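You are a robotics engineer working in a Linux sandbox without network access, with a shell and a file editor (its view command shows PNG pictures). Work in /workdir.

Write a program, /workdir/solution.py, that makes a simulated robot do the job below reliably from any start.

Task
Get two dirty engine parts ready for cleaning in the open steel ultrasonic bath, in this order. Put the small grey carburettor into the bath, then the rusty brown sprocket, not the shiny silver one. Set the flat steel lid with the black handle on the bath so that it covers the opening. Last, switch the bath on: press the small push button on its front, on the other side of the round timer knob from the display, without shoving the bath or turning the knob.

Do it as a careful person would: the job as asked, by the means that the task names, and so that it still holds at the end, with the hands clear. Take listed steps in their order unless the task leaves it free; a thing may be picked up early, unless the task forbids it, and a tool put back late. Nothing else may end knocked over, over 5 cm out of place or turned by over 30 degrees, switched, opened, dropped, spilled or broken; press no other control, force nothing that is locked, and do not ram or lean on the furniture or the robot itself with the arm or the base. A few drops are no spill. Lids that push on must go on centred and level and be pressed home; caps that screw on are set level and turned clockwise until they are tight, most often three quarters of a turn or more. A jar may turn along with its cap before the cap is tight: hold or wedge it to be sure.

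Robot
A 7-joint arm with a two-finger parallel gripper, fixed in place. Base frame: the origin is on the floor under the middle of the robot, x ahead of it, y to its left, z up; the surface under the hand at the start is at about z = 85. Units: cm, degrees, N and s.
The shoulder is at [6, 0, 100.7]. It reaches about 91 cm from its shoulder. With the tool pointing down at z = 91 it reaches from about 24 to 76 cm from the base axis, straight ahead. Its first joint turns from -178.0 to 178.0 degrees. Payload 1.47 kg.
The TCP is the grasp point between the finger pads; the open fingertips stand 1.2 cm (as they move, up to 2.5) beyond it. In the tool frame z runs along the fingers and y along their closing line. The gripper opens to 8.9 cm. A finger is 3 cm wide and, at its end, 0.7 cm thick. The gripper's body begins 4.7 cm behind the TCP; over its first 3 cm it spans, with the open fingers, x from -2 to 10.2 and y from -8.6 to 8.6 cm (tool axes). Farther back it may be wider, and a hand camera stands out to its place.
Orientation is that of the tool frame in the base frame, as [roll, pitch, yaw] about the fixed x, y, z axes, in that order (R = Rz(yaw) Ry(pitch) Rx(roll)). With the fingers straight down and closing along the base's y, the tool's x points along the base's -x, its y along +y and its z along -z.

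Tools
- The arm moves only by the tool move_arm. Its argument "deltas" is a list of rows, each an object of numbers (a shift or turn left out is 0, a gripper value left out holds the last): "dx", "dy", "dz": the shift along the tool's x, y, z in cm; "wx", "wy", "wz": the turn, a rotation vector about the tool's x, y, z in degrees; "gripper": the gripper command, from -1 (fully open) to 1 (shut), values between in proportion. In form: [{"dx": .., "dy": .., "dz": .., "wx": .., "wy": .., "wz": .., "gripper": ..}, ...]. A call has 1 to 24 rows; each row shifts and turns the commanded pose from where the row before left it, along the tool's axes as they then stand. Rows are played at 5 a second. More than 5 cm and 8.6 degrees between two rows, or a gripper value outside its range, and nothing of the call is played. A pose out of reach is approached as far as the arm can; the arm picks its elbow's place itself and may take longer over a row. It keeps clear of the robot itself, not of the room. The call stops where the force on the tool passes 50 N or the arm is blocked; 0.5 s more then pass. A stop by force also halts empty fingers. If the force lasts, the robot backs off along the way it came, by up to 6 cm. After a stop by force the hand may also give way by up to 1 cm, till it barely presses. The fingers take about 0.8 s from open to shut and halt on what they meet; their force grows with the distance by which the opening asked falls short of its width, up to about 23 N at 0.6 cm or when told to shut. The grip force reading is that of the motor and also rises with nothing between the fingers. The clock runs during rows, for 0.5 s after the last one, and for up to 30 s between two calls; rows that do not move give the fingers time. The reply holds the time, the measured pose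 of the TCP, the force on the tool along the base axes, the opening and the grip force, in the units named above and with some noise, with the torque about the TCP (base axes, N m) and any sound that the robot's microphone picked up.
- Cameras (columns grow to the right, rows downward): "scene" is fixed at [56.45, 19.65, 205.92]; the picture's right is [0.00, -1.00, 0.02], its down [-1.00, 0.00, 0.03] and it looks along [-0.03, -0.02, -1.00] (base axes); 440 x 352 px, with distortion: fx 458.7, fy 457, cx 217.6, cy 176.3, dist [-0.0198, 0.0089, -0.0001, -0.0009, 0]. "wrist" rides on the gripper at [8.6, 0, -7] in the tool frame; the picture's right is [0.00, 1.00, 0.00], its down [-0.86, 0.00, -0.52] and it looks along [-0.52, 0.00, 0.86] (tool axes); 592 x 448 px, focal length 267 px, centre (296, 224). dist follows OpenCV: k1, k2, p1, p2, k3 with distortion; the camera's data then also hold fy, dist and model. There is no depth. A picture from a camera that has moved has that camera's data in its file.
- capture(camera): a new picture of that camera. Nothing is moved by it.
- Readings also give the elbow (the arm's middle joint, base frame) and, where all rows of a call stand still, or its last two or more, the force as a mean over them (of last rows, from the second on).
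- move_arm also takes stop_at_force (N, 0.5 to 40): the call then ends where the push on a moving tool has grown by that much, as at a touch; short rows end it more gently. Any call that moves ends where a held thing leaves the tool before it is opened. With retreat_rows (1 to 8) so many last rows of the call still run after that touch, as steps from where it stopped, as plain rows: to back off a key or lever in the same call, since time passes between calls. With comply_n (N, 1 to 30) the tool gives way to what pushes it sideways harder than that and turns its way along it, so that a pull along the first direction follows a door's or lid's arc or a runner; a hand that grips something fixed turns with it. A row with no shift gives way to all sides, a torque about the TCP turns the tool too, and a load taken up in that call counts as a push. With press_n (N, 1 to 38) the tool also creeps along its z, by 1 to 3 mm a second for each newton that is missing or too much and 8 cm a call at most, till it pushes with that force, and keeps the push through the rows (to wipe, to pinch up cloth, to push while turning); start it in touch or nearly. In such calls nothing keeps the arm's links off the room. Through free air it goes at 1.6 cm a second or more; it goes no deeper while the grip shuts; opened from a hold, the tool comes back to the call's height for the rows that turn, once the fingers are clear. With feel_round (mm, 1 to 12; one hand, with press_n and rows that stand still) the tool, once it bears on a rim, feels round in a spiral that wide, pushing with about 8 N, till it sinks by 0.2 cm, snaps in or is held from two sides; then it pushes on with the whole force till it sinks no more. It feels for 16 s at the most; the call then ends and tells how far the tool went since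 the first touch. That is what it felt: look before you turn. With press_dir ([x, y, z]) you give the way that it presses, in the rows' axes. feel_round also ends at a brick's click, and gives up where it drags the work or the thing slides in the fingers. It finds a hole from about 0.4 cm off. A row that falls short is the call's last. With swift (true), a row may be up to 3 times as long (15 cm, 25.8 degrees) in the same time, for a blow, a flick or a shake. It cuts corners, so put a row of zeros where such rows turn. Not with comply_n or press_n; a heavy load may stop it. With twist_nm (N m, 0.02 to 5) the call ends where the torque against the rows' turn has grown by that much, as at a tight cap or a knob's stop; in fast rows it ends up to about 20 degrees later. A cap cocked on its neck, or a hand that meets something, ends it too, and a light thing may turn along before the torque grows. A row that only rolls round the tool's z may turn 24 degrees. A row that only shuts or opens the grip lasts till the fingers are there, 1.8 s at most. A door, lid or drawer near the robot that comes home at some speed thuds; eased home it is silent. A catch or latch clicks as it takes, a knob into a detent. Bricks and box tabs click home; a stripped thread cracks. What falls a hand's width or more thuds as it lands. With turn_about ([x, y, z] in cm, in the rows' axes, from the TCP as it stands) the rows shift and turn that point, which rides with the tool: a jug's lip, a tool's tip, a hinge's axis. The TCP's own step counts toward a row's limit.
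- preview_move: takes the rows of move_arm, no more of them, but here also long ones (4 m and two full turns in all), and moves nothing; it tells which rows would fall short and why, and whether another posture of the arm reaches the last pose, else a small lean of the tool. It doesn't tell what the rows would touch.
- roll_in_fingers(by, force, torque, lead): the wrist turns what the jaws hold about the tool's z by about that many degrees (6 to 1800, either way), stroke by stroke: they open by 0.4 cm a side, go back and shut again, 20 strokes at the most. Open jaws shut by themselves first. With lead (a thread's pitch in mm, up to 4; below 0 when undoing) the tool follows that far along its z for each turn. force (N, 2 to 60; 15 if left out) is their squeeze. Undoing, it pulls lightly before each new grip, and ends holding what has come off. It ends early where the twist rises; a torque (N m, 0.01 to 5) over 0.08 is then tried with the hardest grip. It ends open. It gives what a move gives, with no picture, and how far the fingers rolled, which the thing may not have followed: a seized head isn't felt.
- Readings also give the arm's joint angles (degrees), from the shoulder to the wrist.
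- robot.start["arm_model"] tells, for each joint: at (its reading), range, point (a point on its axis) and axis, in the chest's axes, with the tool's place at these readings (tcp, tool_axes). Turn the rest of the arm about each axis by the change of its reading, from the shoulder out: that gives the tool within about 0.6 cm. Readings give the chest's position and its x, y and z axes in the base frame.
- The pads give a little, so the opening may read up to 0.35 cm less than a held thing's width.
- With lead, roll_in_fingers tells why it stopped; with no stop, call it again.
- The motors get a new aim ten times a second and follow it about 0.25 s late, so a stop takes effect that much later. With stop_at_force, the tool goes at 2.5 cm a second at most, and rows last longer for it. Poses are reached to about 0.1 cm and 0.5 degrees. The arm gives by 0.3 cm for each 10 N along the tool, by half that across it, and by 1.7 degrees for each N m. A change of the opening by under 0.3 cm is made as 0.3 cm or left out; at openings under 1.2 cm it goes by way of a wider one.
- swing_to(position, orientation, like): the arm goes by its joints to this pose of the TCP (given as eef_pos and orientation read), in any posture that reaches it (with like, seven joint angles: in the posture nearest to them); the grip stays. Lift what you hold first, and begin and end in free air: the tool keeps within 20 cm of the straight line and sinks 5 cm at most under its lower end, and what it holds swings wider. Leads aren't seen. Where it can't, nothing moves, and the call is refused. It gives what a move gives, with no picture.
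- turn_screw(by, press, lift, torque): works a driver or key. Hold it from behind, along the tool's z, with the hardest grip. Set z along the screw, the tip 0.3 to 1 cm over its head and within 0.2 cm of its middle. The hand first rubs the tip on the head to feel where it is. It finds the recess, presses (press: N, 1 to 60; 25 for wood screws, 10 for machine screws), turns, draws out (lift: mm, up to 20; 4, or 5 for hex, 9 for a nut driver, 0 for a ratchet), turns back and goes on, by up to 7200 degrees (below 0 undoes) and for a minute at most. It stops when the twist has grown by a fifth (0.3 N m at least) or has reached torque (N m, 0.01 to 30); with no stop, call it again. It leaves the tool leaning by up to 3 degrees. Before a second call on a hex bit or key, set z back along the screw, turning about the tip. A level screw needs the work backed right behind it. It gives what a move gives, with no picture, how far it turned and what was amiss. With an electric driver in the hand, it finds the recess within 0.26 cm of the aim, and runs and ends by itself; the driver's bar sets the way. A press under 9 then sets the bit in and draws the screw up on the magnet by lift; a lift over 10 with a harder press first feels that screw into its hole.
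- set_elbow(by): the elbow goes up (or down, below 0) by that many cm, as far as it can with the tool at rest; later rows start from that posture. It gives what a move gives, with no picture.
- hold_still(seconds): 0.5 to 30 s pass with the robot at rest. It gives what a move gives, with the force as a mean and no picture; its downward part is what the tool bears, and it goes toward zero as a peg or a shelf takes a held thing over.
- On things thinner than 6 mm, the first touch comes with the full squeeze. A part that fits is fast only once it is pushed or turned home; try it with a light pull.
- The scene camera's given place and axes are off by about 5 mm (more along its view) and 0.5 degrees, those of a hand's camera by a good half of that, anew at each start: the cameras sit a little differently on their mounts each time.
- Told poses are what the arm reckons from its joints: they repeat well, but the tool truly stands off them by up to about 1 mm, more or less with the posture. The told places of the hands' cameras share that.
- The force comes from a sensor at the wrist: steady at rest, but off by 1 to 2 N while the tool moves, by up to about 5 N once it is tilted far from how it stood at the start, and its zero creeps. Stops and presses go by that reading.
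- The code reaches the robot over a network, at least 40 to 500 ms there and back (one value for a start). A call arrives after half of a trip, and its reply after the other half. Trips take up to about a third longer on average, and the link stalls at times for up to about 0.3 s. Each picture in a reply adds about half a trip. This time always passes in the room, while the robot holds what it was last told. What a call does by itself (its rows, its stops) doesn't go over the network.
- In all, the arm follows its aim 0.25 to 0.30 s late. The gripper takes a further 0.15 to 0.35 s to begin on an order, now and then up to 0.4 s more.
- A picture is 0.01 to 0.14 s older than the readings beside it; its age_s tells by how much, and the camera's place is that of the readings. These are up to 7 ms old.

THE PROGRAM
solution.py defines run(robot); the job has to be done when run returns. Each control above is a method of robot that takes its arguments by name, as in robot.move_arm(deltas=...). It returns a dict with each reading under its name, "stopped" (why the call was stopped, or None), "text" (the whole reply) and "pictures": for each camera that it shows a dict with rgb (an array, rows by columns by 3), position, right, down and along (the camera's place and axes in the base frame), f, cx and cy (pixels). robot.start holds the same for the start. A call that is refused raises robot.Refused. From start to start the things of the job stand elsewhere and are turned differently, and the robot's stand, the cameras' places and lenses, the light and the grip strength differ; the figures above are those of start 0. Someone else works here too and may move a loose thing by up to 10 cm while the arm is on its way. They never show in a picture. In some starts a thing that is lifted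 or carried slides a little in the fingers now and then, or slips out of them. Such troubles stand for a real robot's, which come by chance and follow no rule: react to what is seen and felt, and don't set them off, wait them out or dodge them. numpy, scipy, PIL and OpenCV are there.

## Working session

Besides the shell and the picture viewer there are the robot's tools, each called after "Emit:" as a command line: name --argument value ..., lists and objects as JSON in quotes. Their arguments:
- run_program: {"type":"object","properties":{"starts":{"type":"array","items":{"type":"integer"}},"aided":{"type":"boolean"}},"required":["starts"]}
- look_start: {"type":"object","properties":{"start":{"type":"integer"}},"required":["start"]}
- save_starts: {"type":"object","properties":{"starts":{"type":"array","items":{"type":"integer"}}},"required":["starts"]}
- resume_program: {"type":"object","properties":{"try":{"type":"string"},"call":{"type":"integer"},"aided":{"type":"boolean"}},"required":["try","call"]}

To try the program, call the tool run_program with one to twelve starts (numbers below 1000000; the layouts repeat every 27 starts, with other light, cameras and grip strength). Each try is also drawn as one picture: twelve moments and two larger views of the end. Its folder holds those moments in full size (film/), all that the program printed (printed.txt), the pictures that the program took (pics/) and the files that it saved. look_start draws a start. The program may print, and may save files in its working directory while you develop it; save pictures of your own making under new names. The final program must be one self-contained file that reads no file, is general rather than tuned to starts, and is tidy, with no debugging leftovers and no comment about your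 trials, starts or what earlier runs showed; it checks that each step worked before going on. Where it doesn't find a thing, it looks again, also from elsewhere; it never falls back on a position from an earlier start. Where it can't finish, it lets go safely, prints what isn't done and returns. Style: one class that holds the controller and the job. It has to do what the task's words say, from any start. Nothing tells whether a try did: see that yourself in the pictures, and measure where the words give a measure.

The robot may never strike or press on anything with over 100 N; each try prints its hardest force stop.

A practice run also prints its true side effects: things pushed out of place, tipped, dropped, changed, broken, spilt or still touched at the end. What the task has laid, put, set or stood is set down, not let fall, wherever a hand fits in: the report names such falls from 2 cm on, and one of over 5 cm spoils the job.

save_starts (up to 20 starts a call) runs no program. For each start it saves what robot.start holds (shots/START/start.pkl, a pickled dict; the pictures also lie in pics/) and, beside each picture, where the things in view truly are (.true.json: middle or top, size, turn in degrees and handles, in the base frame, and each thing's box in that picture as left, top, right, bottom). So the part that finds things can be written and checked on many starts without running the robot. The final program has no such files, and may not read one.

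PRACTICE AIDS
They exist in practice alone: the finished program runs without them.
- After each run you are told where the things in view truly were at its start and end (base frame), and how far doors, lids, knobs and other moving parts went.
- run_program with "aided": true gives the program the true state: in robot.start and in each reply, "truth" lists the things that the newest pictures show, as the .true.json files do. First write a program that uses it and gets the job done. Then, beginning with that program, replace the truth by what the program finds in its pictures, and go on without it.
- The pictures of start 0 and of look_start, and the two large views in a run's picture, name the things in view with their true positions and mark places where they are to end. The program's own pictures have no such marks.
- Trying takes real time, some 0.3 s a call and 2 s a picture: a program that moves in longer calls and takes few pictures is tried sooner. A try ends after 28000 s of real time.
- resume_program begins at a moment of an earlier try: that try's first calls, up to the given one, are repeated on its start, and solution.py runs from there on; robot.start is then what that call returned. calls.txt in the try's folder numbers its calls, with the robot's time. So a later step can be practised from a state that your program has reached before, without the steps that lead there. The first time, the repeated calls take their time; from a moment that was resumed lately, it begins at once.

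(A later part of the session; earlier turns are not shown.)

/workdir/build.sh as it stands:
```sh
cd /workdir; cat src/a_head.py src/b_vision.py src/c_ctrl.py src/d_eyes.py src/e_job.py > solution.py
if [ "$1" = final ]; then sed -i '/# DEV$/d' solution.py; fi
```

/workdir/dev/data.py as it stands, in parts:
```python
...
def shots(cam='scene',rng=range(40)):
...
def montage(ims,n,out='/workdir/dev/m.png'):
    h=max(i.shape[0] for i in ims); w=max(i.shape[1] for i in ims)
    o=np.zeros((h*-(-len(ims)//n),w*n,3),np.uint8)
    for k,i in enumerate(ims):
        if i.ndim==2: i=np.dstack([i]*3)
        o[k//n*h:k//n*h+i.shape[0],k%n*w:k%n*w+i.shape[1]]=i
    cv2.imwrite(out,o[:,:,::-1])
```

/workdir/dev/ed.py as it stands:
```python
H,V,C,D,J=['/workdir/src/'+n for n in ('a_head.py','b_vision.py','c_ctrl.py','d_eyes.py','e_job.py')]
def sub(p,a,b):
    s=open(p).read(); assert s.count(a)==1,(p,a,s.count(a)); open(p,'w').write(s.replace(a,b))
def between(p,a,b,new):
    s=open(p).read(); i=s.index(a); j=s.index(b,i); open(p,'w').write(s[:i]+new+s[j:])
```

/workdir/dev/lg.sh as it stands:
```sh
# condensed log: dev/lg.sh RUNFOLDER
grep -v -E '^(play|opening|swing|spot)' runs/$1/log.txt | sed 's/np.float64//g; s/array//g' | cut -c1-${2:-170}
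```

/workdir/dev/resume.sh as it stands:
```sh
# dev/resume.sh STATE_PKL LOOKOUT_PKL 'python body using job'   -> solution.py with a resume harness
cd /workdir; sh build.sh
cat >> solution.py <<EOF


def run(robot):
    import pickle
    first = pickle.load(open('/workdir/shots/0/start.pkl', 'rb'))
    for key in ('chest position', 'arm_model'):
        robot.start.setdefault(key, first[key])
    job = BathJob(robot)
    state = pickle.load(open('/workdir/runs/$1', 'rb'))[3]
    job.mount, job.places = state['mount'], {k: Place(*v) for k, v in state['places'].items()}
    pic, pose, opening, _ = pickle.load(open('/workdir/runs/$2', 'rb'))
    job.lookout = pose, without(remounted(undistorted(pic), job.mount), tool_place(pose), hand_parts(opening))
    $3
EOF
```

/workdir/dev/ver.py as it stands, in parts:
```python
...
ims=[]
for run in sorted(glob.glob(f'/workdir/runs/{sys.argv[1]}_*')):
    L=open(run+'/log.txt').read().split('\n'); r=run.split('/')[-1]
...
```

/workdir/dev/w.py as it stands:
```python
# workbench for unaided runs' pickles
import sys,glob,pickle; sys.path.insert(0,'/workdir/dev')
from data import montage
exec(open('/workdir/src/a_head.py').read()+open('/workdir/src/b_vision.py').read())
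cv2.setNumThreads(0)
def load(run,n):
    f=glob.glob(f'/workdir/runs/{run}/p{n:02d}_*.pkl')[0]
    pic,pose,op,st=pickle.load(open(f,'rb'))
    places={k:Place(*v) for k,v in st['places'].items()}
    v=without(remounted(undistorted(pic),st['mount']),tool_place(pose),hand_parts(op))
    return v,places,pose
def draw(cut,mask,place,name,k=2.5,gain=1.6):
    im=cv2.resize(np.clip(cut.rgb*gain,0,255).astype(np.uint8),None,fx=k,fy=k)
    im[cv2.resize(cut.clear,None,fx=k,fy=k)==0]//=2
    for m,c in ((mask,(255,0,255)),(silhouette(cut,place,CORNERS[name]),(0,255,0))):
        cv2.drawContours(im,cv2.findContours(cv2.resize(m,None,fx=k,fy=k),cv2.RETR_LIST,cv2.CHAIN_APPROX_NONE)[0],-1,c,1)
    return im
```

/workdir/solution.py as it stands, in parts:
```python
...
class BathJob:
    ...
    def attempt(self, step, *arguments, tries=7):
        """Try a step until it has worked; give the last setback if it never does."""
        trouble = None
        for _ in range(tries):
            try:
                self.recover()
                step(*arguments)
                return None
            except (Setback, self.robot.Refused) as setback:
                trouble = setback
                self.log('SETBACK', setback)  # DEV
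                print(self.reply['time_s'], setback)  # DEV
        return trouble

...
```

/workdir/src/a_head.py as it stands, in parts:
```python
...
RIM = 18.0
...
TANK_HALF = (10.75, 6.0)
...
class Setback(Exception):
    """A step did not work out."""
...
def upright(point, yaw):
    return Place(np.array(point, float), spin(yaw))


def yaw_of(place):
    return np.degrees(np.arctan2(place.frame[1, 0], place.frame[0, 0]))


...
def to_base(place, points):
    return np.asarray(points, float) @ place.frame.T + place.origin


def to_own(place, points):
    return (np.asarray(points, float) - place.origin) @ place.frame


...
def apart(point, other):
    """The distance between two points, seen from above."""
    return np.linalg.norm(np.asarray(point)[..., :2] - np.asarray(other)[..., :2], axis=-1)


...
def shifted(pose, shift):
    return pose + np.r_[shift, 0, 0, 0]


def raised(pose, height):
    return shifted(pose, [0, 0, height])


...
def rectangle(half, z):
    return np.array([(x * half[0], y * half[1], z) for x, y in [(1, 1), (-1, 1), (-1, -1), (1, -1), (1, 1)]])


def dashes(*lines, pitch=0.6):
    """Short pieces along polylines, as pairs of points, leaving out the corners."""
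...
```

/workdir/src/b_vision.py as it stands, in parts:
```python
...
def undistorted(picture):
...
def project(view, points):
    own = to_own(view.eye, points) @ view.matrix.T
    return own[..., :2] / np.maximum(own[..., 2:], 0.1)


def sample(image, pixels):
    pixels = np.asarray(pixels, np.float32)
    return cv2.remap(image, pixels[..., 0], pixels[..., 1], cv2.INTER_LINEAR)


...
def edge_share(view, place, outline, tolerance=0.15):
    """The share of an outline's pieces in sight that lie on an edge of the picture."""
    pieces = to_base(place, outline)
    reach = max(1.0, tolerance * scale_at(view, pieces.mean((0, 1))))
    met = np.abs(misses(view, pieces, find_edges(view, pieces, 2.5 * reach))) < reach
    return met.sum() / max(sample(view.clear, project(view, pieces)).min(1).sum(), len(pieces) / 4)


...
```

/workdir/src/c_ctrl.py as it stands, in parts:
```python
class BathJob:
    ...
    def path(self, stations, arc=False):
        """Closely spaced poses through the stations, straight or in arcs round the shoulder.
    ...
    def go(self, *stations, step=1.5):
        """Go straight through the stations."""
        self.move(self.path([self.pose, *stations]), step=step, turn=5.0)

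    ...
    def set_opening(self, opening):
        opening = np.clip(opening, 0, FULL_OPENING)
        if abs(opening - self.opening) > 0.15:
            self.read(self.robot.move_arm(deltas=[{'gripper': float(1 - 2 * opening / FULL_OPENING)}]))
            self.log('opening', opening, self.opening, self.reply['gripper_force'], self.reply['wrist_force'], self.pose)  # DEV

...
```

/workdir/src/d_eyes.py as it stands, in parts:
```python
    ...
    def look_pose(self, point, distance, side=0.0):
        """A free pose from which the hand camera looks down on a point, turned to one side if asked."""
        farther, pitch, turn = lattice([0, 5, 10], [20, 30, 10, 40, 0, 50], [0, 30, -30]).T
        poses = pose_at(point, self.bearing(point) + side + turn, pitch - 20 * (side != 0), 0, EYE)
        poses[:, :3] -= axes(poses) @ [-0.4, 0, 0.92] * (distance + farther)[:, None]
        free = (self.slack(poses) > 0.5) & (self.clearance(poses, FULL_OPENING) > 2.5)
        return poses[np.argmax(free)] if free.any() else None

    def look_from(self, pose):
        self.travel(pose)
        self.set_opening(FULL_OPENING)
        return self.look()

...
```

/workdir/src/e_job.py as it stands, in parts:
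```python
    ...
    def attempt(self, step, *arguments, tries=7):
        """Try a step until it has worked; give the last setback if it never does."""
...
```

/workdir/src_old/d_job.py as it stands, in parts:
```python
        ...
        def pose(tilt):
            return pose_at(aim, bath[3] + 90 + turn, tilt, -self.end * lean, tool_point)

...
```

```bash
cd /workdir && cat > dev/drop.sh <<'EOF'
# dev/drop.sh 'offset list'  : lid dropped at own (x,y,yaw) over the rim, then the job's own recovery
sh /workdir/dev/resume.sh 040_start169/p11_look_from_check_bath.pkl 040_start169/p01_look_from_find.pkl "
    job.places.pop('sprocket',None); job.places.pop('carburettor',None); plain=job.carry
    for k,(x,y,yaw) in enumerate($1):
        def carry(goal):
            job.carry=plain; b=job.places['bath']
            aim=shifted(goal,b.frame@[x,y,0]); aim[3]+=yaw; plain(aim)
            job.held=None; job.hints['lid']=job.pose[:3]; job.set_opening(3.5); robot.hold_still(seconds=1.5); job.go(raised(job.pose,4))
            job.look_from(job.look_pose([*job.pose[:2],95],34) if job.look_pose([*job.pose[:2],95],34) is not None else job.pose); cv2.imwrite('drop%d.png'%k,job.view.rgb[...,::-1])
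            raise Setback('staged drop %s'%((x,y,yaw),))
        job.carry=carry
        t=job.attempt(job.cover,tries=3); print('result',t)
        if t: break"
EOF
sh dev/drop.sh '[(-3,-7,15),(-5,-10.5,25),(-8,-13,40)]'
```

```text
(no output)
```

Emit:
resume_program --try "040_start169" --call 47

```text
start 169: the program ran to its end; ended at 566 s after 121 calls; force stops 0; side effects: bath lid was dropped, not set down; bath lid was let fall 10 cm into its place; picture: runs/041_start169/film.png
truly, at the start (base frame, cm): carburettor middle [53.6, -1.9, 89.3], turned 14.0 degrees; ultrasonic bath middle [77.2, 6.0, 94.0], turned -90.0 degrees; worn drive sprocket middle [47.1, 9.5, 85.3], turned -63.0 degrees; bath lid middle [51.2, 34.6, 86.6], turned -60.0 degrees
truly, at the end (base frame, cm): ultrasonic bath middle [77.2, 6.0, 94.0], turned -90.0 degrees; bath lid middle [63.3, 5.8, 93.2], turned 90.0 degrees; sponge middle [73.9, -19.0, 86.6]; microfibre cloth middle [57.8, -24.0, 85.3], its own corners [[46.4, -12.2, 85.3], [45.9, -34.6, 85.3], [68.5, -35.3, 85.5], [69.0, -12.9, 85.4]], 100% lying open; parts bin middle [85.5, -23.5, 91.2], turned 0.0 degrees; nut middle [83.5, -19.0, 85.8], turned -90.0 degrees; nut middle [84.0, -24.0, 85.8], turned -44.0 degrees; nut middle [83.5, -28.5, 85.8], turned 2.0 degrees; nut middle [87.0, -21.5, 85.8], turned -67.0 degrees; ultrasonic bath timer knob middle [67.6, 2.6, 88.2], turned to 0.0 degrees (shut 0.0, open 270.0); nut middle [87.5, -27.0, 85.8], turned -21.0 degrees; nut middle [88.0, -18.0, 85.8], turned 25.0 degrees
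truly, parts that move: ultrasonic bath timer knob turns from 0 (shut) to 270 (open) degrees: 0 at the start, 0 to 0 on the way, 0 at the end; ultrasonic bath power button slides from 0 (shut) to 2 (open) mm: -0 at the start, -0 to -0 on the way, -0 at the end
180.0 staged drop (-3, -7, 15)
result None
273.1 staged drop (-5, -10.5, 25)
414.6 the lid is not to be seen
565.9 the lid is not to be seen
result the lid is not to be seen
```

```bash
cd /workdir && python -c "
import sys; sys.path.insert(0,'dev')
from data import *
montage([cv2.resize(cv2.imread(f)[...,::-1],None,fx=.8,fy=.8) for f in sorted(glob.glob('runs/041_start169/drop*.png'))],2)"; sh dev/lg.sh 041_start169 120 | head -24
```

```text
pic 1 look_from_check_bath
pic 2 look_from_find
lid [0.98 0.85]
FOUND lid [51.07 34.61 85.  ] 119.78 0.0
grasp lid Grasp(merit=-0.0, pose=([ 51.45,  34.82,  89.07, 119.78,  -0.  ,  17.  ]), width=0.9, opening=3.0) 9.0
pic 3 confirm_take
pic 4 confirm_take
pic 5 look_from_carry
SETBACK staged drop (-3, -7, 15)
pic 6 look_from_check_bath
pic 7 look_from_find
lid [1.   0.86]
FOUND lid [ 70.4    9.29 103.  ] 104.79 0.0
grasp lid Grasp(merit=-0.0, pose=([ 69.98,   9.18, 107.07, 104.79,  -0.  , -17.  ]), width=0.9, opening=3.0) 6.19
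pic 8 confirm_take
pic 9 confirm_take
seat True [-0.03 -0.01 -0.02 -0.32 -0.2   0.1 ]
pic 10 look_from_check_bath
lid [0.48 0.82]
LID ON [-0.16  0.12 18.  ] 0.53
pic 11 look_from_find
lid [0.53 0.86]
FOUND lid [ 77.15   6.04 103.  ] 88.52 0.0
grasp lid Grasp(merit=-0.8, pose=([ 76.62,   6.05, 107.03,  88.52,  -0.  , -21.  ]), width=0.9, opening=3.0) 8.2
```

View /workdir/dev/m.png

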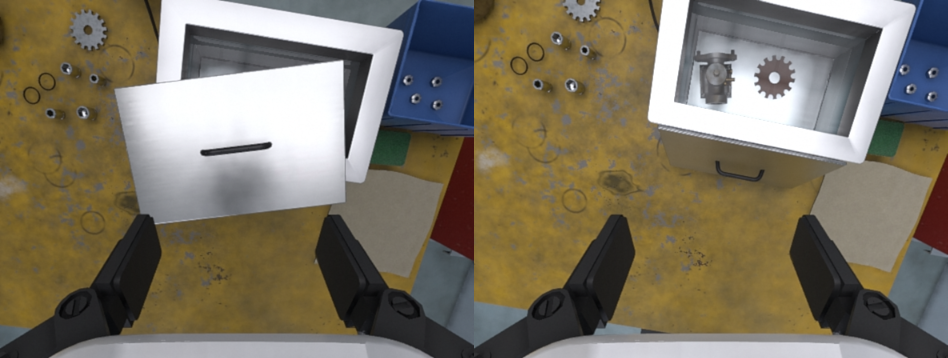

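```bash
cd /workdir; mkdir -p src_old/run040 && cp src/*.py src_old/run040/ && sh build.sh final && python -c "import solution" && wc -l solution.py && awk 'length>120' solution.py; grep -n -E 'DEV|pickle|open\(|truth|self\.log|self\.reply' solution.py; grep -n '#' solution.py | cut -c1-150 | sed -n 1,60p
```

```text
1431 solution.py
25:# The arm and the hand.
26:ARM_SPAN = 64.7          # shoulder to wrist, all but stretched
27:WRIST_BACK = 24.7        # the wrist behind the TCP
28:WRIST_ASIDE = 7.6        # and beside the tool's axis
33:# The bench's top, and the things' measures from the middles of their feet.
41:ALOFT = BENCH + RIM + 10               # from this height on the hand is free to swing
48:BULK = np.array([0.1, 0.0, -0.5])      # the carburettor's centre of mass, from the middle of its bore
51:# A picture without distortion, the mask of its usable pixels, and its camera's place and matrix.
53:# A way to take a thing: the tool's pose, the thing's width there and the opening to come in with.
55:# A thing in the fingers: the tool's pose as it was taken, the opening on it and the least that still tells of it,
56:# and its place and outline in the tool's frame.
68:# ---------------------------------------------------------------- geometry
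155:# ------------------------------------------------------------------ shapes
200:# The things, in convex parts. The carburettor's origin is the middle of its bore.
203:        ((-13.6, -8.9, 0), (13.6, 8.9, TANK_FLOOR)), ((2, -10.8, 1.9), (4.6, -8, 4.5)),     # body, knob
207:        block((-2, -2, -3.85), (2, 2, -1.6)), block((-2.25, -2.25, -1.6), (2.25, 2.25, -1.3)),  # bowl
208:        drum(0, -2.3, 2.3, 1.4), drum(0, -3.55, -2.3, 1.78),                                    # bore, bell
210:        *(drum(0, 2.9, 3.55, 0.25, (0, y, 0)) for y in (2.4, -2.4)),                            # flange, studs
211:        drum(2, 0, 2.6, 1.2), drum(2, 2.6, 3.35, 1.4), drum(2, 3.35, 4.75, 0.38)],              # tower
215:# The carburettor's two adjusting screws and its fuel pipe, which the fingers must keep off.
225:# Edges, each with its brighter side on the left.
309:# ---------------------------------------------------------------- pictures
311:CLEAR = 0.42                        # a sighting this good is followed up at once
312:SURE = 0.68                         # a match this good needs no other try
313:GRID = np.arange(-96, 96, 0.5)      # the cells of a plan, along x and along y
314:PIXELS = 7                          # a close-up's pixels to the cm
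315:CLOSEUP = 18                        # its width
316:SLIDE = 2                           # how far a shape is slid over it, each way
317:# For each look of the small parts: the height of the middle, the radius of the core and of a ring round it.
351:        if own[:, 2].min() < 1:     # cut off what lies behind the camera
674:        self.places = {}            # where each thing was last seen or put
675:        self.hints = {}             # for a thing whose place is not known, a point to look at first
676:        self.handled = set()        # the things that have been lifted, and may since lie anywhere and any way up
677:        self.mount = np.zeros(3)    # how far the hand camera stands off its told place
678:        self.lookout = None         # the pose over the bath, and the view from it before the present step
679:        self.held = None            # the thing in the fingers
680:        self.exit = []              # the stations from the hand's work back into free air
681:        self.misses = []            # the poses of grasps that have failed
682:        self.retakes = 0            # how often the carburettor has been reached for in the tank
685:    # ------------------------------------------------------- reach and room
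748:    # ---------------------------------------------------------------- paths
817:    # ----------------------------------------------------------- controller
949:    # ----------------------------------------------------------------- eyes
1133:    # --------------------------------------------------------------- grasps
1221:        pace = dict(force=6, step=0.25) if sunk else dict(force=4, step=0.45)      # the water buoys the hand up
1247:    # -------------------------------------------------------------- the job
1297:        if TANK_HALF[1] - self.load_extent(berth)[1][1] < 0.3:      # so near the back wall, go by touch
1308:        askew = tilt_of(axes(self.held.pose) @ self.held.place.frame) > 20      # then it may have swung down
```

Emit:
run_program --starts '[179,180,181,182,183,184,185,186,187,188,189,190]'

```text
start 179: the program ran to its end; ended at 273 s after 78 calls; force stops 0; side effects: none; picture: runs/042_start179/film.png
truly, at the start (base frame, cm): carburettor middle [35.7, 24.3, 89.3], turned 101.0 degrees; ultrasonic bath middle [77.2, 11.0, 94.0], turned -90.0 degrees; worn drive sprocket middle [61.6, 7.9, 85.3], turned -53.0 degrees; bath lid middle [48.2, 48.8, 86.6], turned -16.0 degrees
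truly, at the end (base frame, cm): ultrasonic bath middle [77.2, 11.0, 94.0], turned -90.0 degrees; bath lid middle [77.2, 10.8, 104.6], turned -90.0 degrees; ultrasonic bath timer knob middle [67.6, 7.6, 88.2], turned to 0.0 degrees (shut 0.0, open 270.0); microfibre cloth middle [57.8, -19.0, 85.3], its own corners [[46.4, -7.2, 85.3], [45.9, -29.6, 85.3], [68.5, -30.3, 85.5], [69.0, -7.9, 85.4]], 100% lying open
truly, parts that move: ultrasonic bath timer knob turns from 0 (shut) to 270 (open) degrees: 0 at the start, 0 to 0 on the way, 0 at the end; ultrasonic bath power button slides from 0 (shut) to 2 (open) mm: -0 at the start, -0 to -0 on the way, -0 at the end

start 180: the program ran to its end; ended at 237 s after 86 calls; force stops 0; side effects: none; picture: runs/042_start180/film.png
truly, at the start (base frame, cm): carburettor middle [44.8, 18.8, 89.3], turned -141.0 degrees; ultrasonic bath middle [59.5, 50.1, 94.0], turned -46.0 degrees; worn drive sprocket middle [56.8, 27.3, 85.3], turned -62.0 degrees; bath lid middle [18.6, 51.0, 86.6], turned -74.0 degrees
truly, at the end (base frame, cm): ultrasonic bath middle [59.5, 50.1, 94.0], turned -46.0 degrees; bath lid middle [59.6, 50.1, 104.6], turned 133.0 degrees; ultrasonic bath timer knob middle [54.9, 41.0, 88.2], turned to 0.0 degrees (shut 0.0, open 270.0); microfibre cloth middle [68.4, 13.3, 85.3], its own corners [[52.1, 13.6, 85.3], [67.5, -2.6, 85.3], [84.0, 12.9, 85.5], [68.5, 29.1, 85.4]], 100% lying open
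truly, parts that move: ultrasonic bath timer knob turns from 0 (shut) to 270 (open) degrees: 0 at the start, 0 to 0 on the way, 0 at the end; ultrasonic bath power button slides from 0 (shut) to 2 (open) mm: -0 at the start, -0 to -0 on the way, -0 at the end

start 181: the program ran to its end; ended at 270 s after 90 calls; force stops 0; side effects: none; picture: runs/042_start181/film.png
truly, at the start (base frame, cm): carburettor middle [40.8, 27.7, 89.3], turned 67.0 degrees; ultrasonic bath middle [77.2, 11.0, 94.0], turned -90.0 degrees; worn drive sprocket middle [43.4, 13.9, 85.3], turned 76.0 degrees; bath lid middle [57.3, 34.9, 86.6], turned -90.0 degrees
truly, at the end (base frame, cm): ultrasonic bath middle [77.2, 11.0, 94.0], turned -90.0 degrees; bath lid middle [77.2, 10.9, 104.6], turned -89.0 degrees; ultrasonic bath timer knob middle [67.6, 7.6, 88.2], turned to 0.0 degrees (shut 0.0, open 270.0); microfibre cloth middle [57.8, -19.0, 85.3], its own corners [[46.4, -7.2, 85.3], [45.9, -29.6, 85.3], [68.5, -30.3, 85.5], [69.0, -7.9, 85.4]], 100% lying open
truly, parts that move: ultrasonic bath timer knob turns from 0 (shut) to 270 (open) degrees: 0 at the start, 0 to 0 on the way, 0 at the end; ultrasonic bath power button slides from 0 (shut) to 2 (open) mm: -0 at the start, -0 to -0 on the way, -0 at the end

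start 182: the program ran to its end; ended at 348 s after 106 calls; force stops 0; side effects: none; picture: runs/042_start182/film.png
truly, at the start (base frame, cm): carburettor middle [35.7, 67.1, 89.3], turned -135.0 degrees; ultrasonic bath middle [53.9, 55.3, 94.0], turned -45.0 degrees; worn drive sprocket middle [36.5, 41.9, 85.3], turned 112.0 degrees; bath lid middle [14.0, 52.5, 86.6], turned 138.0 degrees
truly, at the end (base frame, cm): ultrasonic bath middle [53.9, 55.3, 94.0], turned -45.0 degrees; bath lid middle [53.7, 55.8, 104.6], turned -44.0 degrees; ultrasonic bath timer knob middle [49.4, 46.1, 88.2], turned to 0.0 degrees (shut 0.0, open 270.0); microfibre cloth middle [61.4, 20.4, 85.3], its own corners [[45.0, 20.6, 85.3], [60.4, 4.4, 85.3], [76.9, 20.0, 85.5], [61.5, 36.1, 85.4]], 100% lying open
truly, parts that move: ultrasonic bath timer knob turns from 0 (shut) to 270 (open) degrees: 0 at the start, 0 to 0 on the way, 0 at the end; ultrasonic bath power button slides from 0 (shut) to 2 (open) mm: -0 at the start, -0 to -0 on the way, -0 at the end

start 183: the program ran to its end; ended at 272 s after 80 calls; force stops 0; side effects: none; picture: runs/042_start183/film.png
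truly, at the start (base frame, cm): carburettor middle [32.9, 29.8, 89.3], turned -158.0 degrees; ultrasonic bath middle [77.2, 16.0, 94.0], turned -90.0 degrees; worn drive sprocket middle [43.9, 26.3, 85.3], turned 55.0 degrees; bath lid middle [63.5, 39.0, 86.6], turned 0.0 degrees
truly, at the end (base frame, cm): ultrasonic bath middle [77.2, 16.0, 94.0], turned -90.0 degrees; bath lid middle [77.1, 15.7, 104.6], turned -89.0 degrees; ultrasonic bath timer knob middle [67.6, 12.6, 88.2], turned to 0.0 degrees (shut 0.0, open 270.0); microfibre cloth middle [57.8, -14.0, 85.3], its own corners [[46.4, -2.2, 85.3], [45.9, -24.6, 85.3], [68.5, -25.3, 85.5], [69.0, -2.9, 85.4]], 100% lying open; sponge middle [73.9, -9.0, 86.6]
truly, parts that move: ultrasonic bath timer knob turns from 0 (shut) to 270 (open) degrees: 0 at the start, 0 to 0 on the way, 0 at the end; ultrasonic bath power button slides from 0 (shut) to 2 (open) mm: -0 at the start, -0 to -0 on the way, -0 at the end

start 184: the program ran to its end; ended at 252 s after 80 calls; force stops 0; side effects: none; picture: runs/042_start184/film.png
truly, at the start (base frame, cm): carburettor middle [41.0, -8.0, 89.3], turned 175.0 degrees; ultrasonic bath middle [65.9, -43.3, 94.0], turned -135.0 degrees; worn drive sprocket middle [52.9, -34.5, 85.3], turned 103.0 degrees; bath lid middle [78.5, -1.0, 86.6], turned 52.0 degrees; ultrasonic bath power button middle [52.8, -43.6, 87.6], slid to -0.0 (shut 0.0, open 0.2)
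truly, at the end (base frame, cm): ultrasonic bath middle [65.9, -43.3, 94.0], turned -135.0 degrees; bath lid middle [65.9, -43.3, 104.6], turned 44.0 degrees; ultrasonic bath timer knob middle [56.7, -38.8, 88.2], turned to 0.0 degrees (shut 0.0, open 270.0); microfibre cloth middle [31.0, -50.8, 85.3], its own corners [[31.2, -34.4, 85.3], [15.1, -49.8, 85.3], [30.6, -66.3, 85.5], [46.8, -50.9, 85.4]], 100% lying open
truly, parts that move: ultrasonic bath power button slides from 0 (shut) to 2 (open) mm: -0 at the start, -0 to -0 on the way, -0 at the end; ultrasonic bath timer knob turns from 0 (shut) to 270 (open) degrees: 0 at the start, 0 to 0 on the way, 0 at the end

start 185: the program ran to its end; ended at 241 s after 79 calls; force stops 0; side effects: none; picture: runs/042_start185/film.png
truly, at the start (base frame, cm): carburettor middle [44.6, 36.7, 89.3], turned 100.0 degrees; ultrasonic bath middle [60.9, 48.3, 94.0], turned -45.0 degrees; worn drive sprocket middle [30.2, 25.1, 85.3], turned 136.0 degrees; bath lid middle [14.8, 49.9, 86.6], turned -155.0 degrees; ultrasonic bath power button middle [61.2, 35.2, 87.6], slid to -0.0 (shut 0.0, open 0.2)
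truly, at the end (base frame, cm): ultrasonic bath middle [60.9, 48.3, 94.0], turned -45.0 degrees; bath lid middle [61.0, 48.4, 104.6], turned 134.0 degrees; ultrasonic bath timer knob middle [56.5, 39.0, 88.2], turned to 0.0 degrees (shut 0.0, open 270.0); microfibre cloth middle [68.4, 13.3, 85.3], its own corners [[52.1, 13.6, 85.3], [67.5, -2.6, 85.3], [84.0, 12.9, 85.5], [68.5, 29.1, 85.4]], 100% lying open
truly, parts that move: ultrasonic bath power button slides from 0 (shut) to 2 (open) mm: -0 at the start, -0 to -0 on the way, -0 at the end; ultrasonic bath timer knob turns from 0 (shut) to 270 (open) degrees: 0 at the start, 0 to 0 on the way, 0 at the end

start 186: the program ran to its end; ended at 286 s after 83 calls; force stops 0; side effects: none; picture: runs/042_start186/film.png
truly, at the start (base frame, cm): carburettor middle [60.1, 7.2, 89.3], turned -79.0 degrees; ultrasonic bath middle [81.1, 4.3, 94.0], turned -93.0 degrees; worn drive sprocket middle [49.4, 3.3, 85.3], turned -25.0 degrees; bath lid middle [50.2, 39.3, 86.6], turned -26.0 degrees
truly, at the end (base frame, cm): ultrasonic bath middle [81.1, 4.3, 94.0], turned -93.0 degrees; bath lid middle [81.2, 4.0, 104.6], turned -92.0 degrees; ultrasonic bath timer knob middle [71.3, 1.5, 88.2], turned to 0.0 degrees (shut 0.0, open 270.0); microfibre cloth middle [57.8, -24.0, 85.3], its own corners [[46.4, -12.2, 85.3], [45.9, -34.6, 85.3], [68.5, -35.3, 85.5], [69.0, -12.9, 85.4]], 100% lying open
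truly, parts that move: ultrasonic bath timer knob turns from 0 (shut) to 270 (open) degrees: 0 at the start, 0 to 0 on the way, 0 at the end; ultrasonic bath power button slides from 0 (shut) to 2 (open) mm: -0 at the start, -0 to -0 on the way, -0 at the end

start 187: the program ran to its end; ended at 303 s after 96 calls; force stops 0; side effects: none; picture: runs/042_start187/film.png
truly, at the start (base frame, cm): carburettor middle [36.2, 21.6, 89.3], turned -86.0 degrees; ultrasonic bath middle [53.9, 55.3, 94.0], turned -45.0 degrees; worn drive sprocket middle [22.3, 24.0, 85.3], turned 105.0 degrees; bath lid middle [10.5, 65.3, 86.6], turned 171.0 degrees; ultrasonic bath power button middle [54.2, 42.2, 87.6], slid to -0.0 (shut 0.0, open 0.2)
truly, at the end (base frame, cm): ultrasonic bath middle [53.9, 55.3, 94.0], turned -45.0 degrees; bath lid middle [54.0, 55.4, 104.6], turned 135.0 degrees; ultrasonic bath timer knob middle [49.4, 46.1, 88.2], turned to 0.0 degrees (shut 0.0, open 270.0); microfibre cloth middle [61.4, 20.4, 85.3], its own corners [[45.0, 20.6, 85.3], [60.4, 4.4, 85.3], [76.9, 20.0, 85.5], [61.5, 36.1, 85.4]], 100% lying open
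truly, parts that move: ultrasonic bath power button slides from 0 (shut) to 2 (open) mm: -0 at the start, -0 to -0 on the way, -0 at the end; ultrasonic bath timer knob turns from 0 (shut) to 270 (open) degrees: 0 at the start, 0 to 0 on the way, 0 at the end

start 188: the program ran to its end; ended at 232 s after 78 calls; force stops 0; side effects: none; picture: runs/042_start188/film.png
truly, at the start (base frame, cm): carburettor middle [43.7, 10.3, 89.3], turned -6.0 degrees; ultrasonic bath middle [78.4, 18.1, 94.0], turned -97.0 degrees; worn drive sprocket middle [59.3, 16.8, 85.3], turned -173.0 degrees; bath lid middle [50.0, 45.4, 86.6], turned -18.0 degrees
truly, at the end (base frame, cm): ultrasonic bath middle [78.4, 18.1, 94.0], turned -97.0 degrees; bath lid middle [78.4, 17.9, 104.6], turned -96.0 degrees; ultrasonic bath timer knob middle [68.4, 15.8, 88.2], turned to 0.0 degrees (shut 0.0, open 270.0)
truly, parts that move: ultrasonic bath timer knob turns from 0 (shut) to 270 (open) degrees: 0 at the start, 0 to 0 on the way, 0 at the end; ultrasonic bath power button slides from 0 (shut) to 2 (open) mm: -0 at the start, -0 to -0 on the way, -0 at the end

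start 189: the program ran to its end; ended at 283 s after 92 calls; force stops 0; side effects: none; picture: runs/042_start189/film.png
truly, at the start (base frame, cm): carburettor middle [51.6, 28.7, 89.3], turned -98.0 degrees; ultrasonic bath middle [73.3, 17.4, 94.0], turned -93.0 degrees; worn drive sprocket middle [38.9, -12.3, 85.3], turned 167.0 degrees; bath lid middle [49.6, 45.9, 86.6], turned -172.0 degrees
truly, at the end (base frame, cm): ultrasonic bath middle [73.3, 17.4, 94.0], turned -93.0 degrees; bath lid middle [73.4, 17.4, 104.6], turned 87.0 degrees; ultrasonic bath timer knob middle [63.5, 14.6, 88.2], turned to 0.0 degrees (shut 0.0, open 270.0)
truly, parts that move: ultrasonic bath timer knob turns from 0 (shut) to 270 (open) degrees: 0 at the start, 0 to 0 on the way, 0 at the end; ultrasonic bath power button slides from 0 (shut) to 2 (open) mm: -0 at the start, -0 to -0 on the way, -0 at the end

start 190: the program ran to its end; ended at 431 s after 151 calls; force stops 0; side effects: none; picture: runs/042_start190/film.png
truly, at the start (base frame, cm): carburettor middle [48.4, 17.3, 89.3], turned -165.0 degrees; ultrasonic bath middle [77.2, 11.0, 94.0], turned -90.0 degrees; worn drive sprocket middle [39.7, 2.9, 85.3], turned 13.0 degrees; bath lid middle [49.4, 53.1, 86.6], turned 124.0 degrees
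truly, at the end (base frame, cm): ultrasonic bath middle [77.2, 11.0, 94.0], turned -90.0 degrees; bath lid middle [77.4, 10.9, 104.6], turned 90.0 degrees; ultrasonic bath timer knob middle [67.6, 7.6, 88.2], turned to 0.0 degrees (shut 0.0, open 270.0); microfibre cloth middle [57.8, -19.0, 85.3], its own corners [[46.4, -7.2, 85.3], [45.9, -29.6, 85.3], [68.5, -30.3, 85.5], [69.0, -7.9, 85.4]], 100% lying open
truly, parts that move: ultrasonic bath timer knob turns from 0 (shut) to 270 (open) degrees: 0 at the start, 0 to 0 on the way, 0 at the end; ultrasonic bath power button slides from 0 (shut) to 2 (open) mm: -0 at the start, -0 to -0 on the way, -0 at the end
```

```bash
cd /workdir; ls runs/042_start190 runs/042_start190/film | tr '\n' ' '; ls runs/042_start190/pics | tail -4; head -c 500 runs/042_start190/pics/$(ls runs/042_start190/pics | grep json | tail -1); echo; sed -n 10,22p runs/042_start190/calls.txt; cat runs/042_*/printed.txt | head; cat runs/040_start174/calls.txt | sed -n 33,42p
```

```text
runs/042_start190: calls.txt film film.png pics printed.txt solution.py  runs/042_start190/film: 00_0s.png 01_33s.png 02_55s.png 03_92s.png 04_113s.png 05_140s.png 06_167s.png 07_197s.png 08_240s.png 09_305s.png 10_370s.png 11_431s.png 176_wrist.json
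176_wrist.png
181_wrist.json
181_wrist.png
{"position": [53.63, -7.21, 97.28], "right": [-0.669, -0.0013, -0.7432], "down": [-0.3881, 0.8534, 0.3478], "along": [0.6338, 0.5212, -0.5716], "f": 266.8, "cx": 296.0, "cy": 224.0, "age_s": 0.029}
10 43.8 s capture
11 47.2 s move_arm
12 48.9 s swing_to
13 51.2 s move_arm
14 51.5 s capture
15 55.0 s move_arm
16 55.4 s capture
17 57.9 s move_arm
18 58.3 s capture
19 71.1 s move_arm
20 71.5 s capture
21 78.2 s move_arm
22 82.4 s move_arm
33 82.9 s move_arm
34 84.9 s move_arm
35 86.4 s move_arm
36 88.7 s move_arm
37 94.5 s move_arm
38 97.3 s move_arm
39 99.2 s move_arm
40 100.7 s move_arm
41 100.8 s capture
42 103.6 s move_arm
```

```bash
cd /workdir && cat > dev/ver2.py <<'EOF'
# verification from pics/ alone: last open-tank view and last panel view; bath place from the final truth (argument file)
import sys,glob,json; sys.path.insert(0,'/workdir/dev')
from w import *
from data import shots
B={n:T['bath'] for n,_,_,T in shots(rng=range(27))}
def view(f):
    d=json.load(open(f)); d['rgb']=cv2.imread(f[:-4]+'png')[...,::-1]; return undistorted(d)
ims=[]
for run in sorted(glob.glob(f'/workdir/runs/{sys.argv[1]}_*')):
    n=int(run.split('start')[1]); t=B[n%27]; b=upright([*t['centre'][:2],85],t['yaw'])
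    if to_own(b,[6,0,100])[1]>0: b=upright(b.origin,yaw_of(b)+180)
    vs=[view(f) for f in sorted(glob.glob(run+'/pics/*_wrist.json'))]
    over=[v for v in vs if v.eye.origin[2]>118 and apart(v.eye.origin,b.origin)<16 and edge_share(v,b,dashes(rectangle(TANK_HALF,RIM)[::-1]),.6)>.6]
    x,y=np.meshgrid(np.arange(-13,13,.1),np.arange(8,-8,-.1)); v=over[-1]
    a=sample(v.rgb,project(v,to_base(b,np.dstack([x,y,0*x+9]))))
    v=vs[-1]; x,z=np.meshgrid(np.arange(-13,13,.1),np.arange(7,0,-.1))
    im=np.vstack([a,sample(v.rgb,project(v,to_base(b,np.dstack([x,0*x-8.8,z]))))]).copy(); cv2.putText(im,str(n),(3,14),0,.5,(255,0,0),2); ims.append(im)
montage(ims,4)
EOF
python dev/ver2.py 042; python -c "
import sys; sys.path.insert(0,'dev')
from data import *
fs=sorted(glob.glob('runs/042_start190/pics/*.png')); ims=[]
for f in fs:
    im=cv2.resize(cv2.imread(f)[...,::-1],(170,128),interpolation=cv2.INTER_AREA).copy(); cv2.putText(im,f[-13:-10],(2,12),0,.4,(255,0,0),1); ims.append(im)
montage(ims,7,'/workdir/dev/m2.png'); print(len(fs))"
```

```text
41
```

View /workdir/dev/m.png

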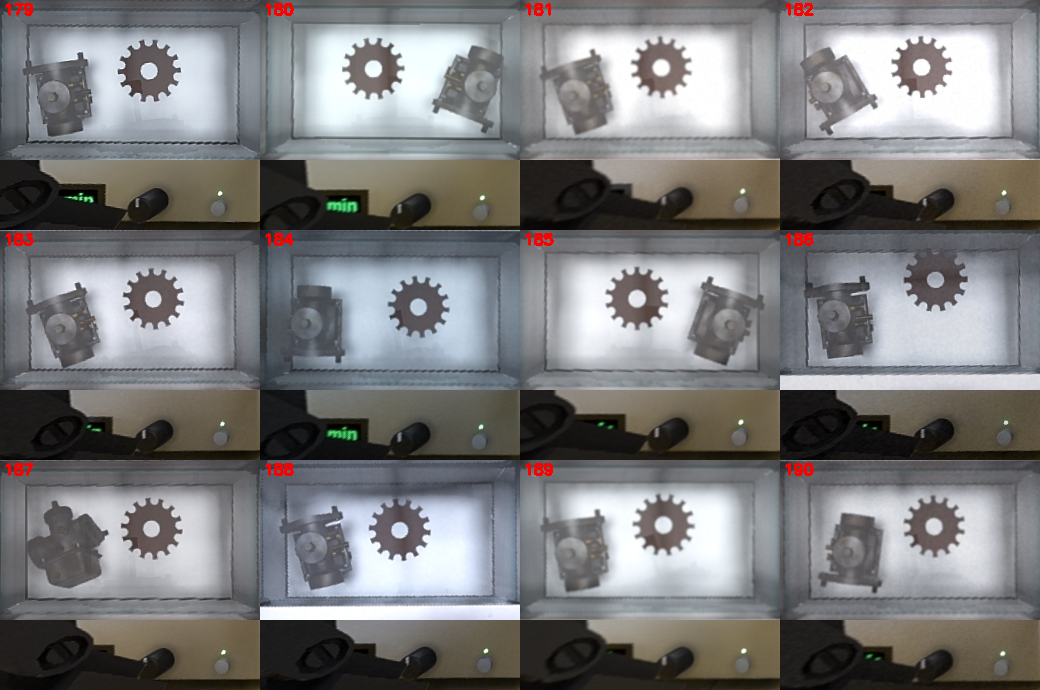

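View /workdir/dev/m2.png

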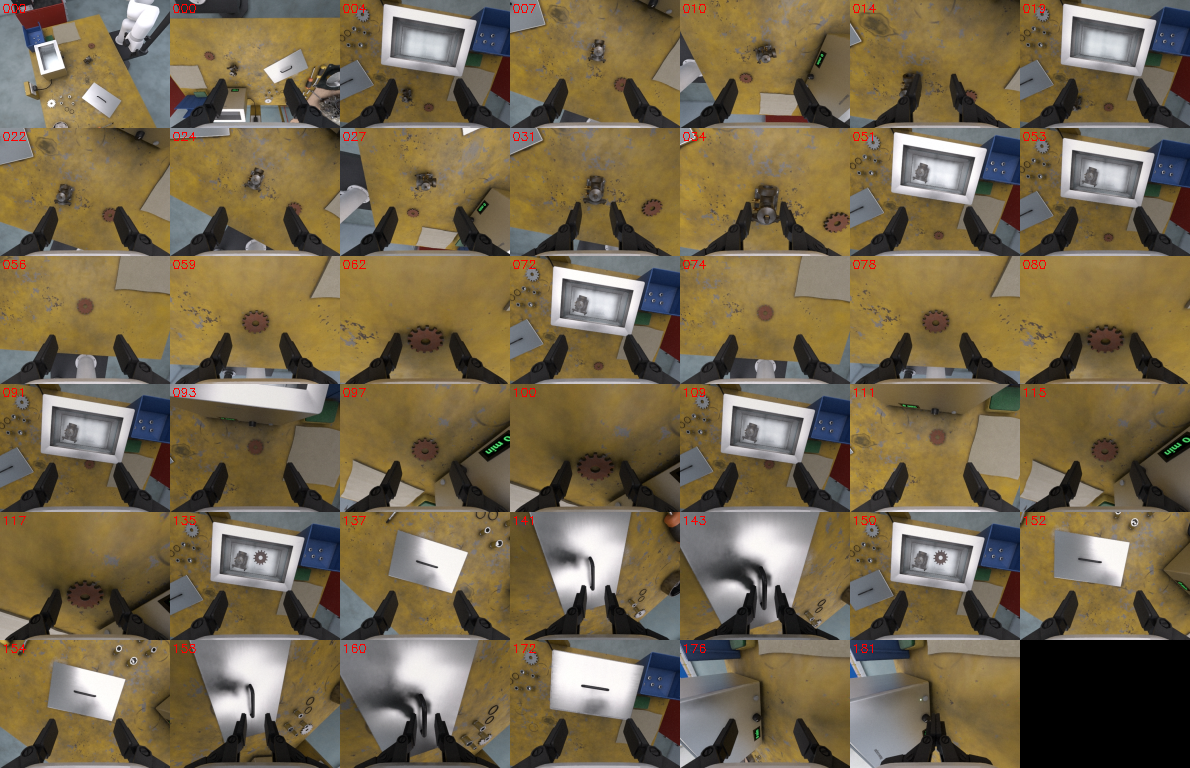

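```bash
cd /workdir && cat > /tmp/e.py <<'EOF'
import sys; sys.path.insert(0,'/workdir/dev')
from ed import *
sub(J,"""                print(self.reply['time_s'], setback)  # DEV
""","""                print(f'Setback: {setback}.')
""")
sub(J,'''"""Try a step until it has worked; give the last setback if it never does."""''','''"""Try a step until it has worked, telling of each setback; give the last one if it never does."""''')
EOF
python /tmp/e.py; sh build.sh final; tail -62 solution.py; python -c "
import sys; sys.path.insert(0,'dev')
from data import *
fs=sorted(glob.glob('runs/042_start187/pics/*.png'))[2:16]; ims=[]
for f in fs:
    im=cv2.resize(cv2.imread(f)[...,::-1],(170,128),interpolation=cv2.INTER_AREA).copy(); cv2.putText(im,f[-13:-10],(2,12),0,.4,(255,0,0),1); ims.append(im)
montage(ims,7,'/workdir/dev/m2.png')"
```

```text
        self.exit = way
        if self.feel(way[0], force=4, step=0.45):
            raise Setback('the fingers met something before the button')
        depths = np.r_[np.linspace(0, 1.9, 23), 1.3, 0.7]
        self.play(np.array([shifted(self.pose, depth * inward) for depth in depths]), stop_at_force=6, retreat_rows=2)
        self.leave()
        if not lamp_is_lit(self.look(), bath, button):
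            raise Setback('the lamp has not come on')

    def survey(self):
        """Note roughly where the things are, and bring the arm into its working posture."""
        view = self.overview(self.robot.start['pictures']['scene'])
        for name in ('bath', 'lid', 'carburettor', 'sprocket'):
            for _, place in self.spot(name, view)[:1]:
                self.places[name] = place
        for limit in (60, 30, 0):
            bearing = np.clip(self.bearing(self.pose), -limit, limit)
            if self.swing(pose_at(self.shoulder + 36 * along(bearing) + [0, 0, 26], bearing)):
                break

    def recover(self):
        """Get back into free air with empty fingers."""
        self.leave()
        if self.held:
            self.put_back()

    def attempt(self, step, *arguments, tries=7):
        """Try a step until it has worked, telling of each setback; give the last one if it never does."""
        trouble = None
        for _ in range(tries):
            try:
                self.recover()
                step(*arguments)
                return None
            except (Setback, self.robot.Refused) as setback:
                trouble = setback
                print(f'Setback: {setback}.')
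        return trouble

    def withdraw(self):
        """Take the open hand clear of everything."""
        bearing = np.clip(self.bearing(self.pose), -60, 60)
        self.travel(pose_at(self.shoulder + 40 * along(bearing) + [0, 0, 18], bearing))
        self.set_opening(FULL_OPENING)

    def run(self):
        steps = [('put the carburettor into the bath', self.load, 'carburettor'),
                 ('put the sprocket into the bath', self.load, 'sprocket'),
                 ('set the lid on the bath', self.cover),
                 ('switch the bath on', self.switch_on)]
        self.survey()
        for index, (_, step, *arguments) in enumerate(steps):
            trouble = self.attempt(self.find, 'bath', tries=2) if step != self.switch_on else None
            trouble = trouble or self.attempt(step, *arguments)
            if trouble:
                print(f'Not done, as {trouble}:', '; '.join(task for task, *_ in steps[index:]))
                break
        self.attempt(self.withdraw, tries=3)


def run(robot):
    BathJob(robot).run()
```

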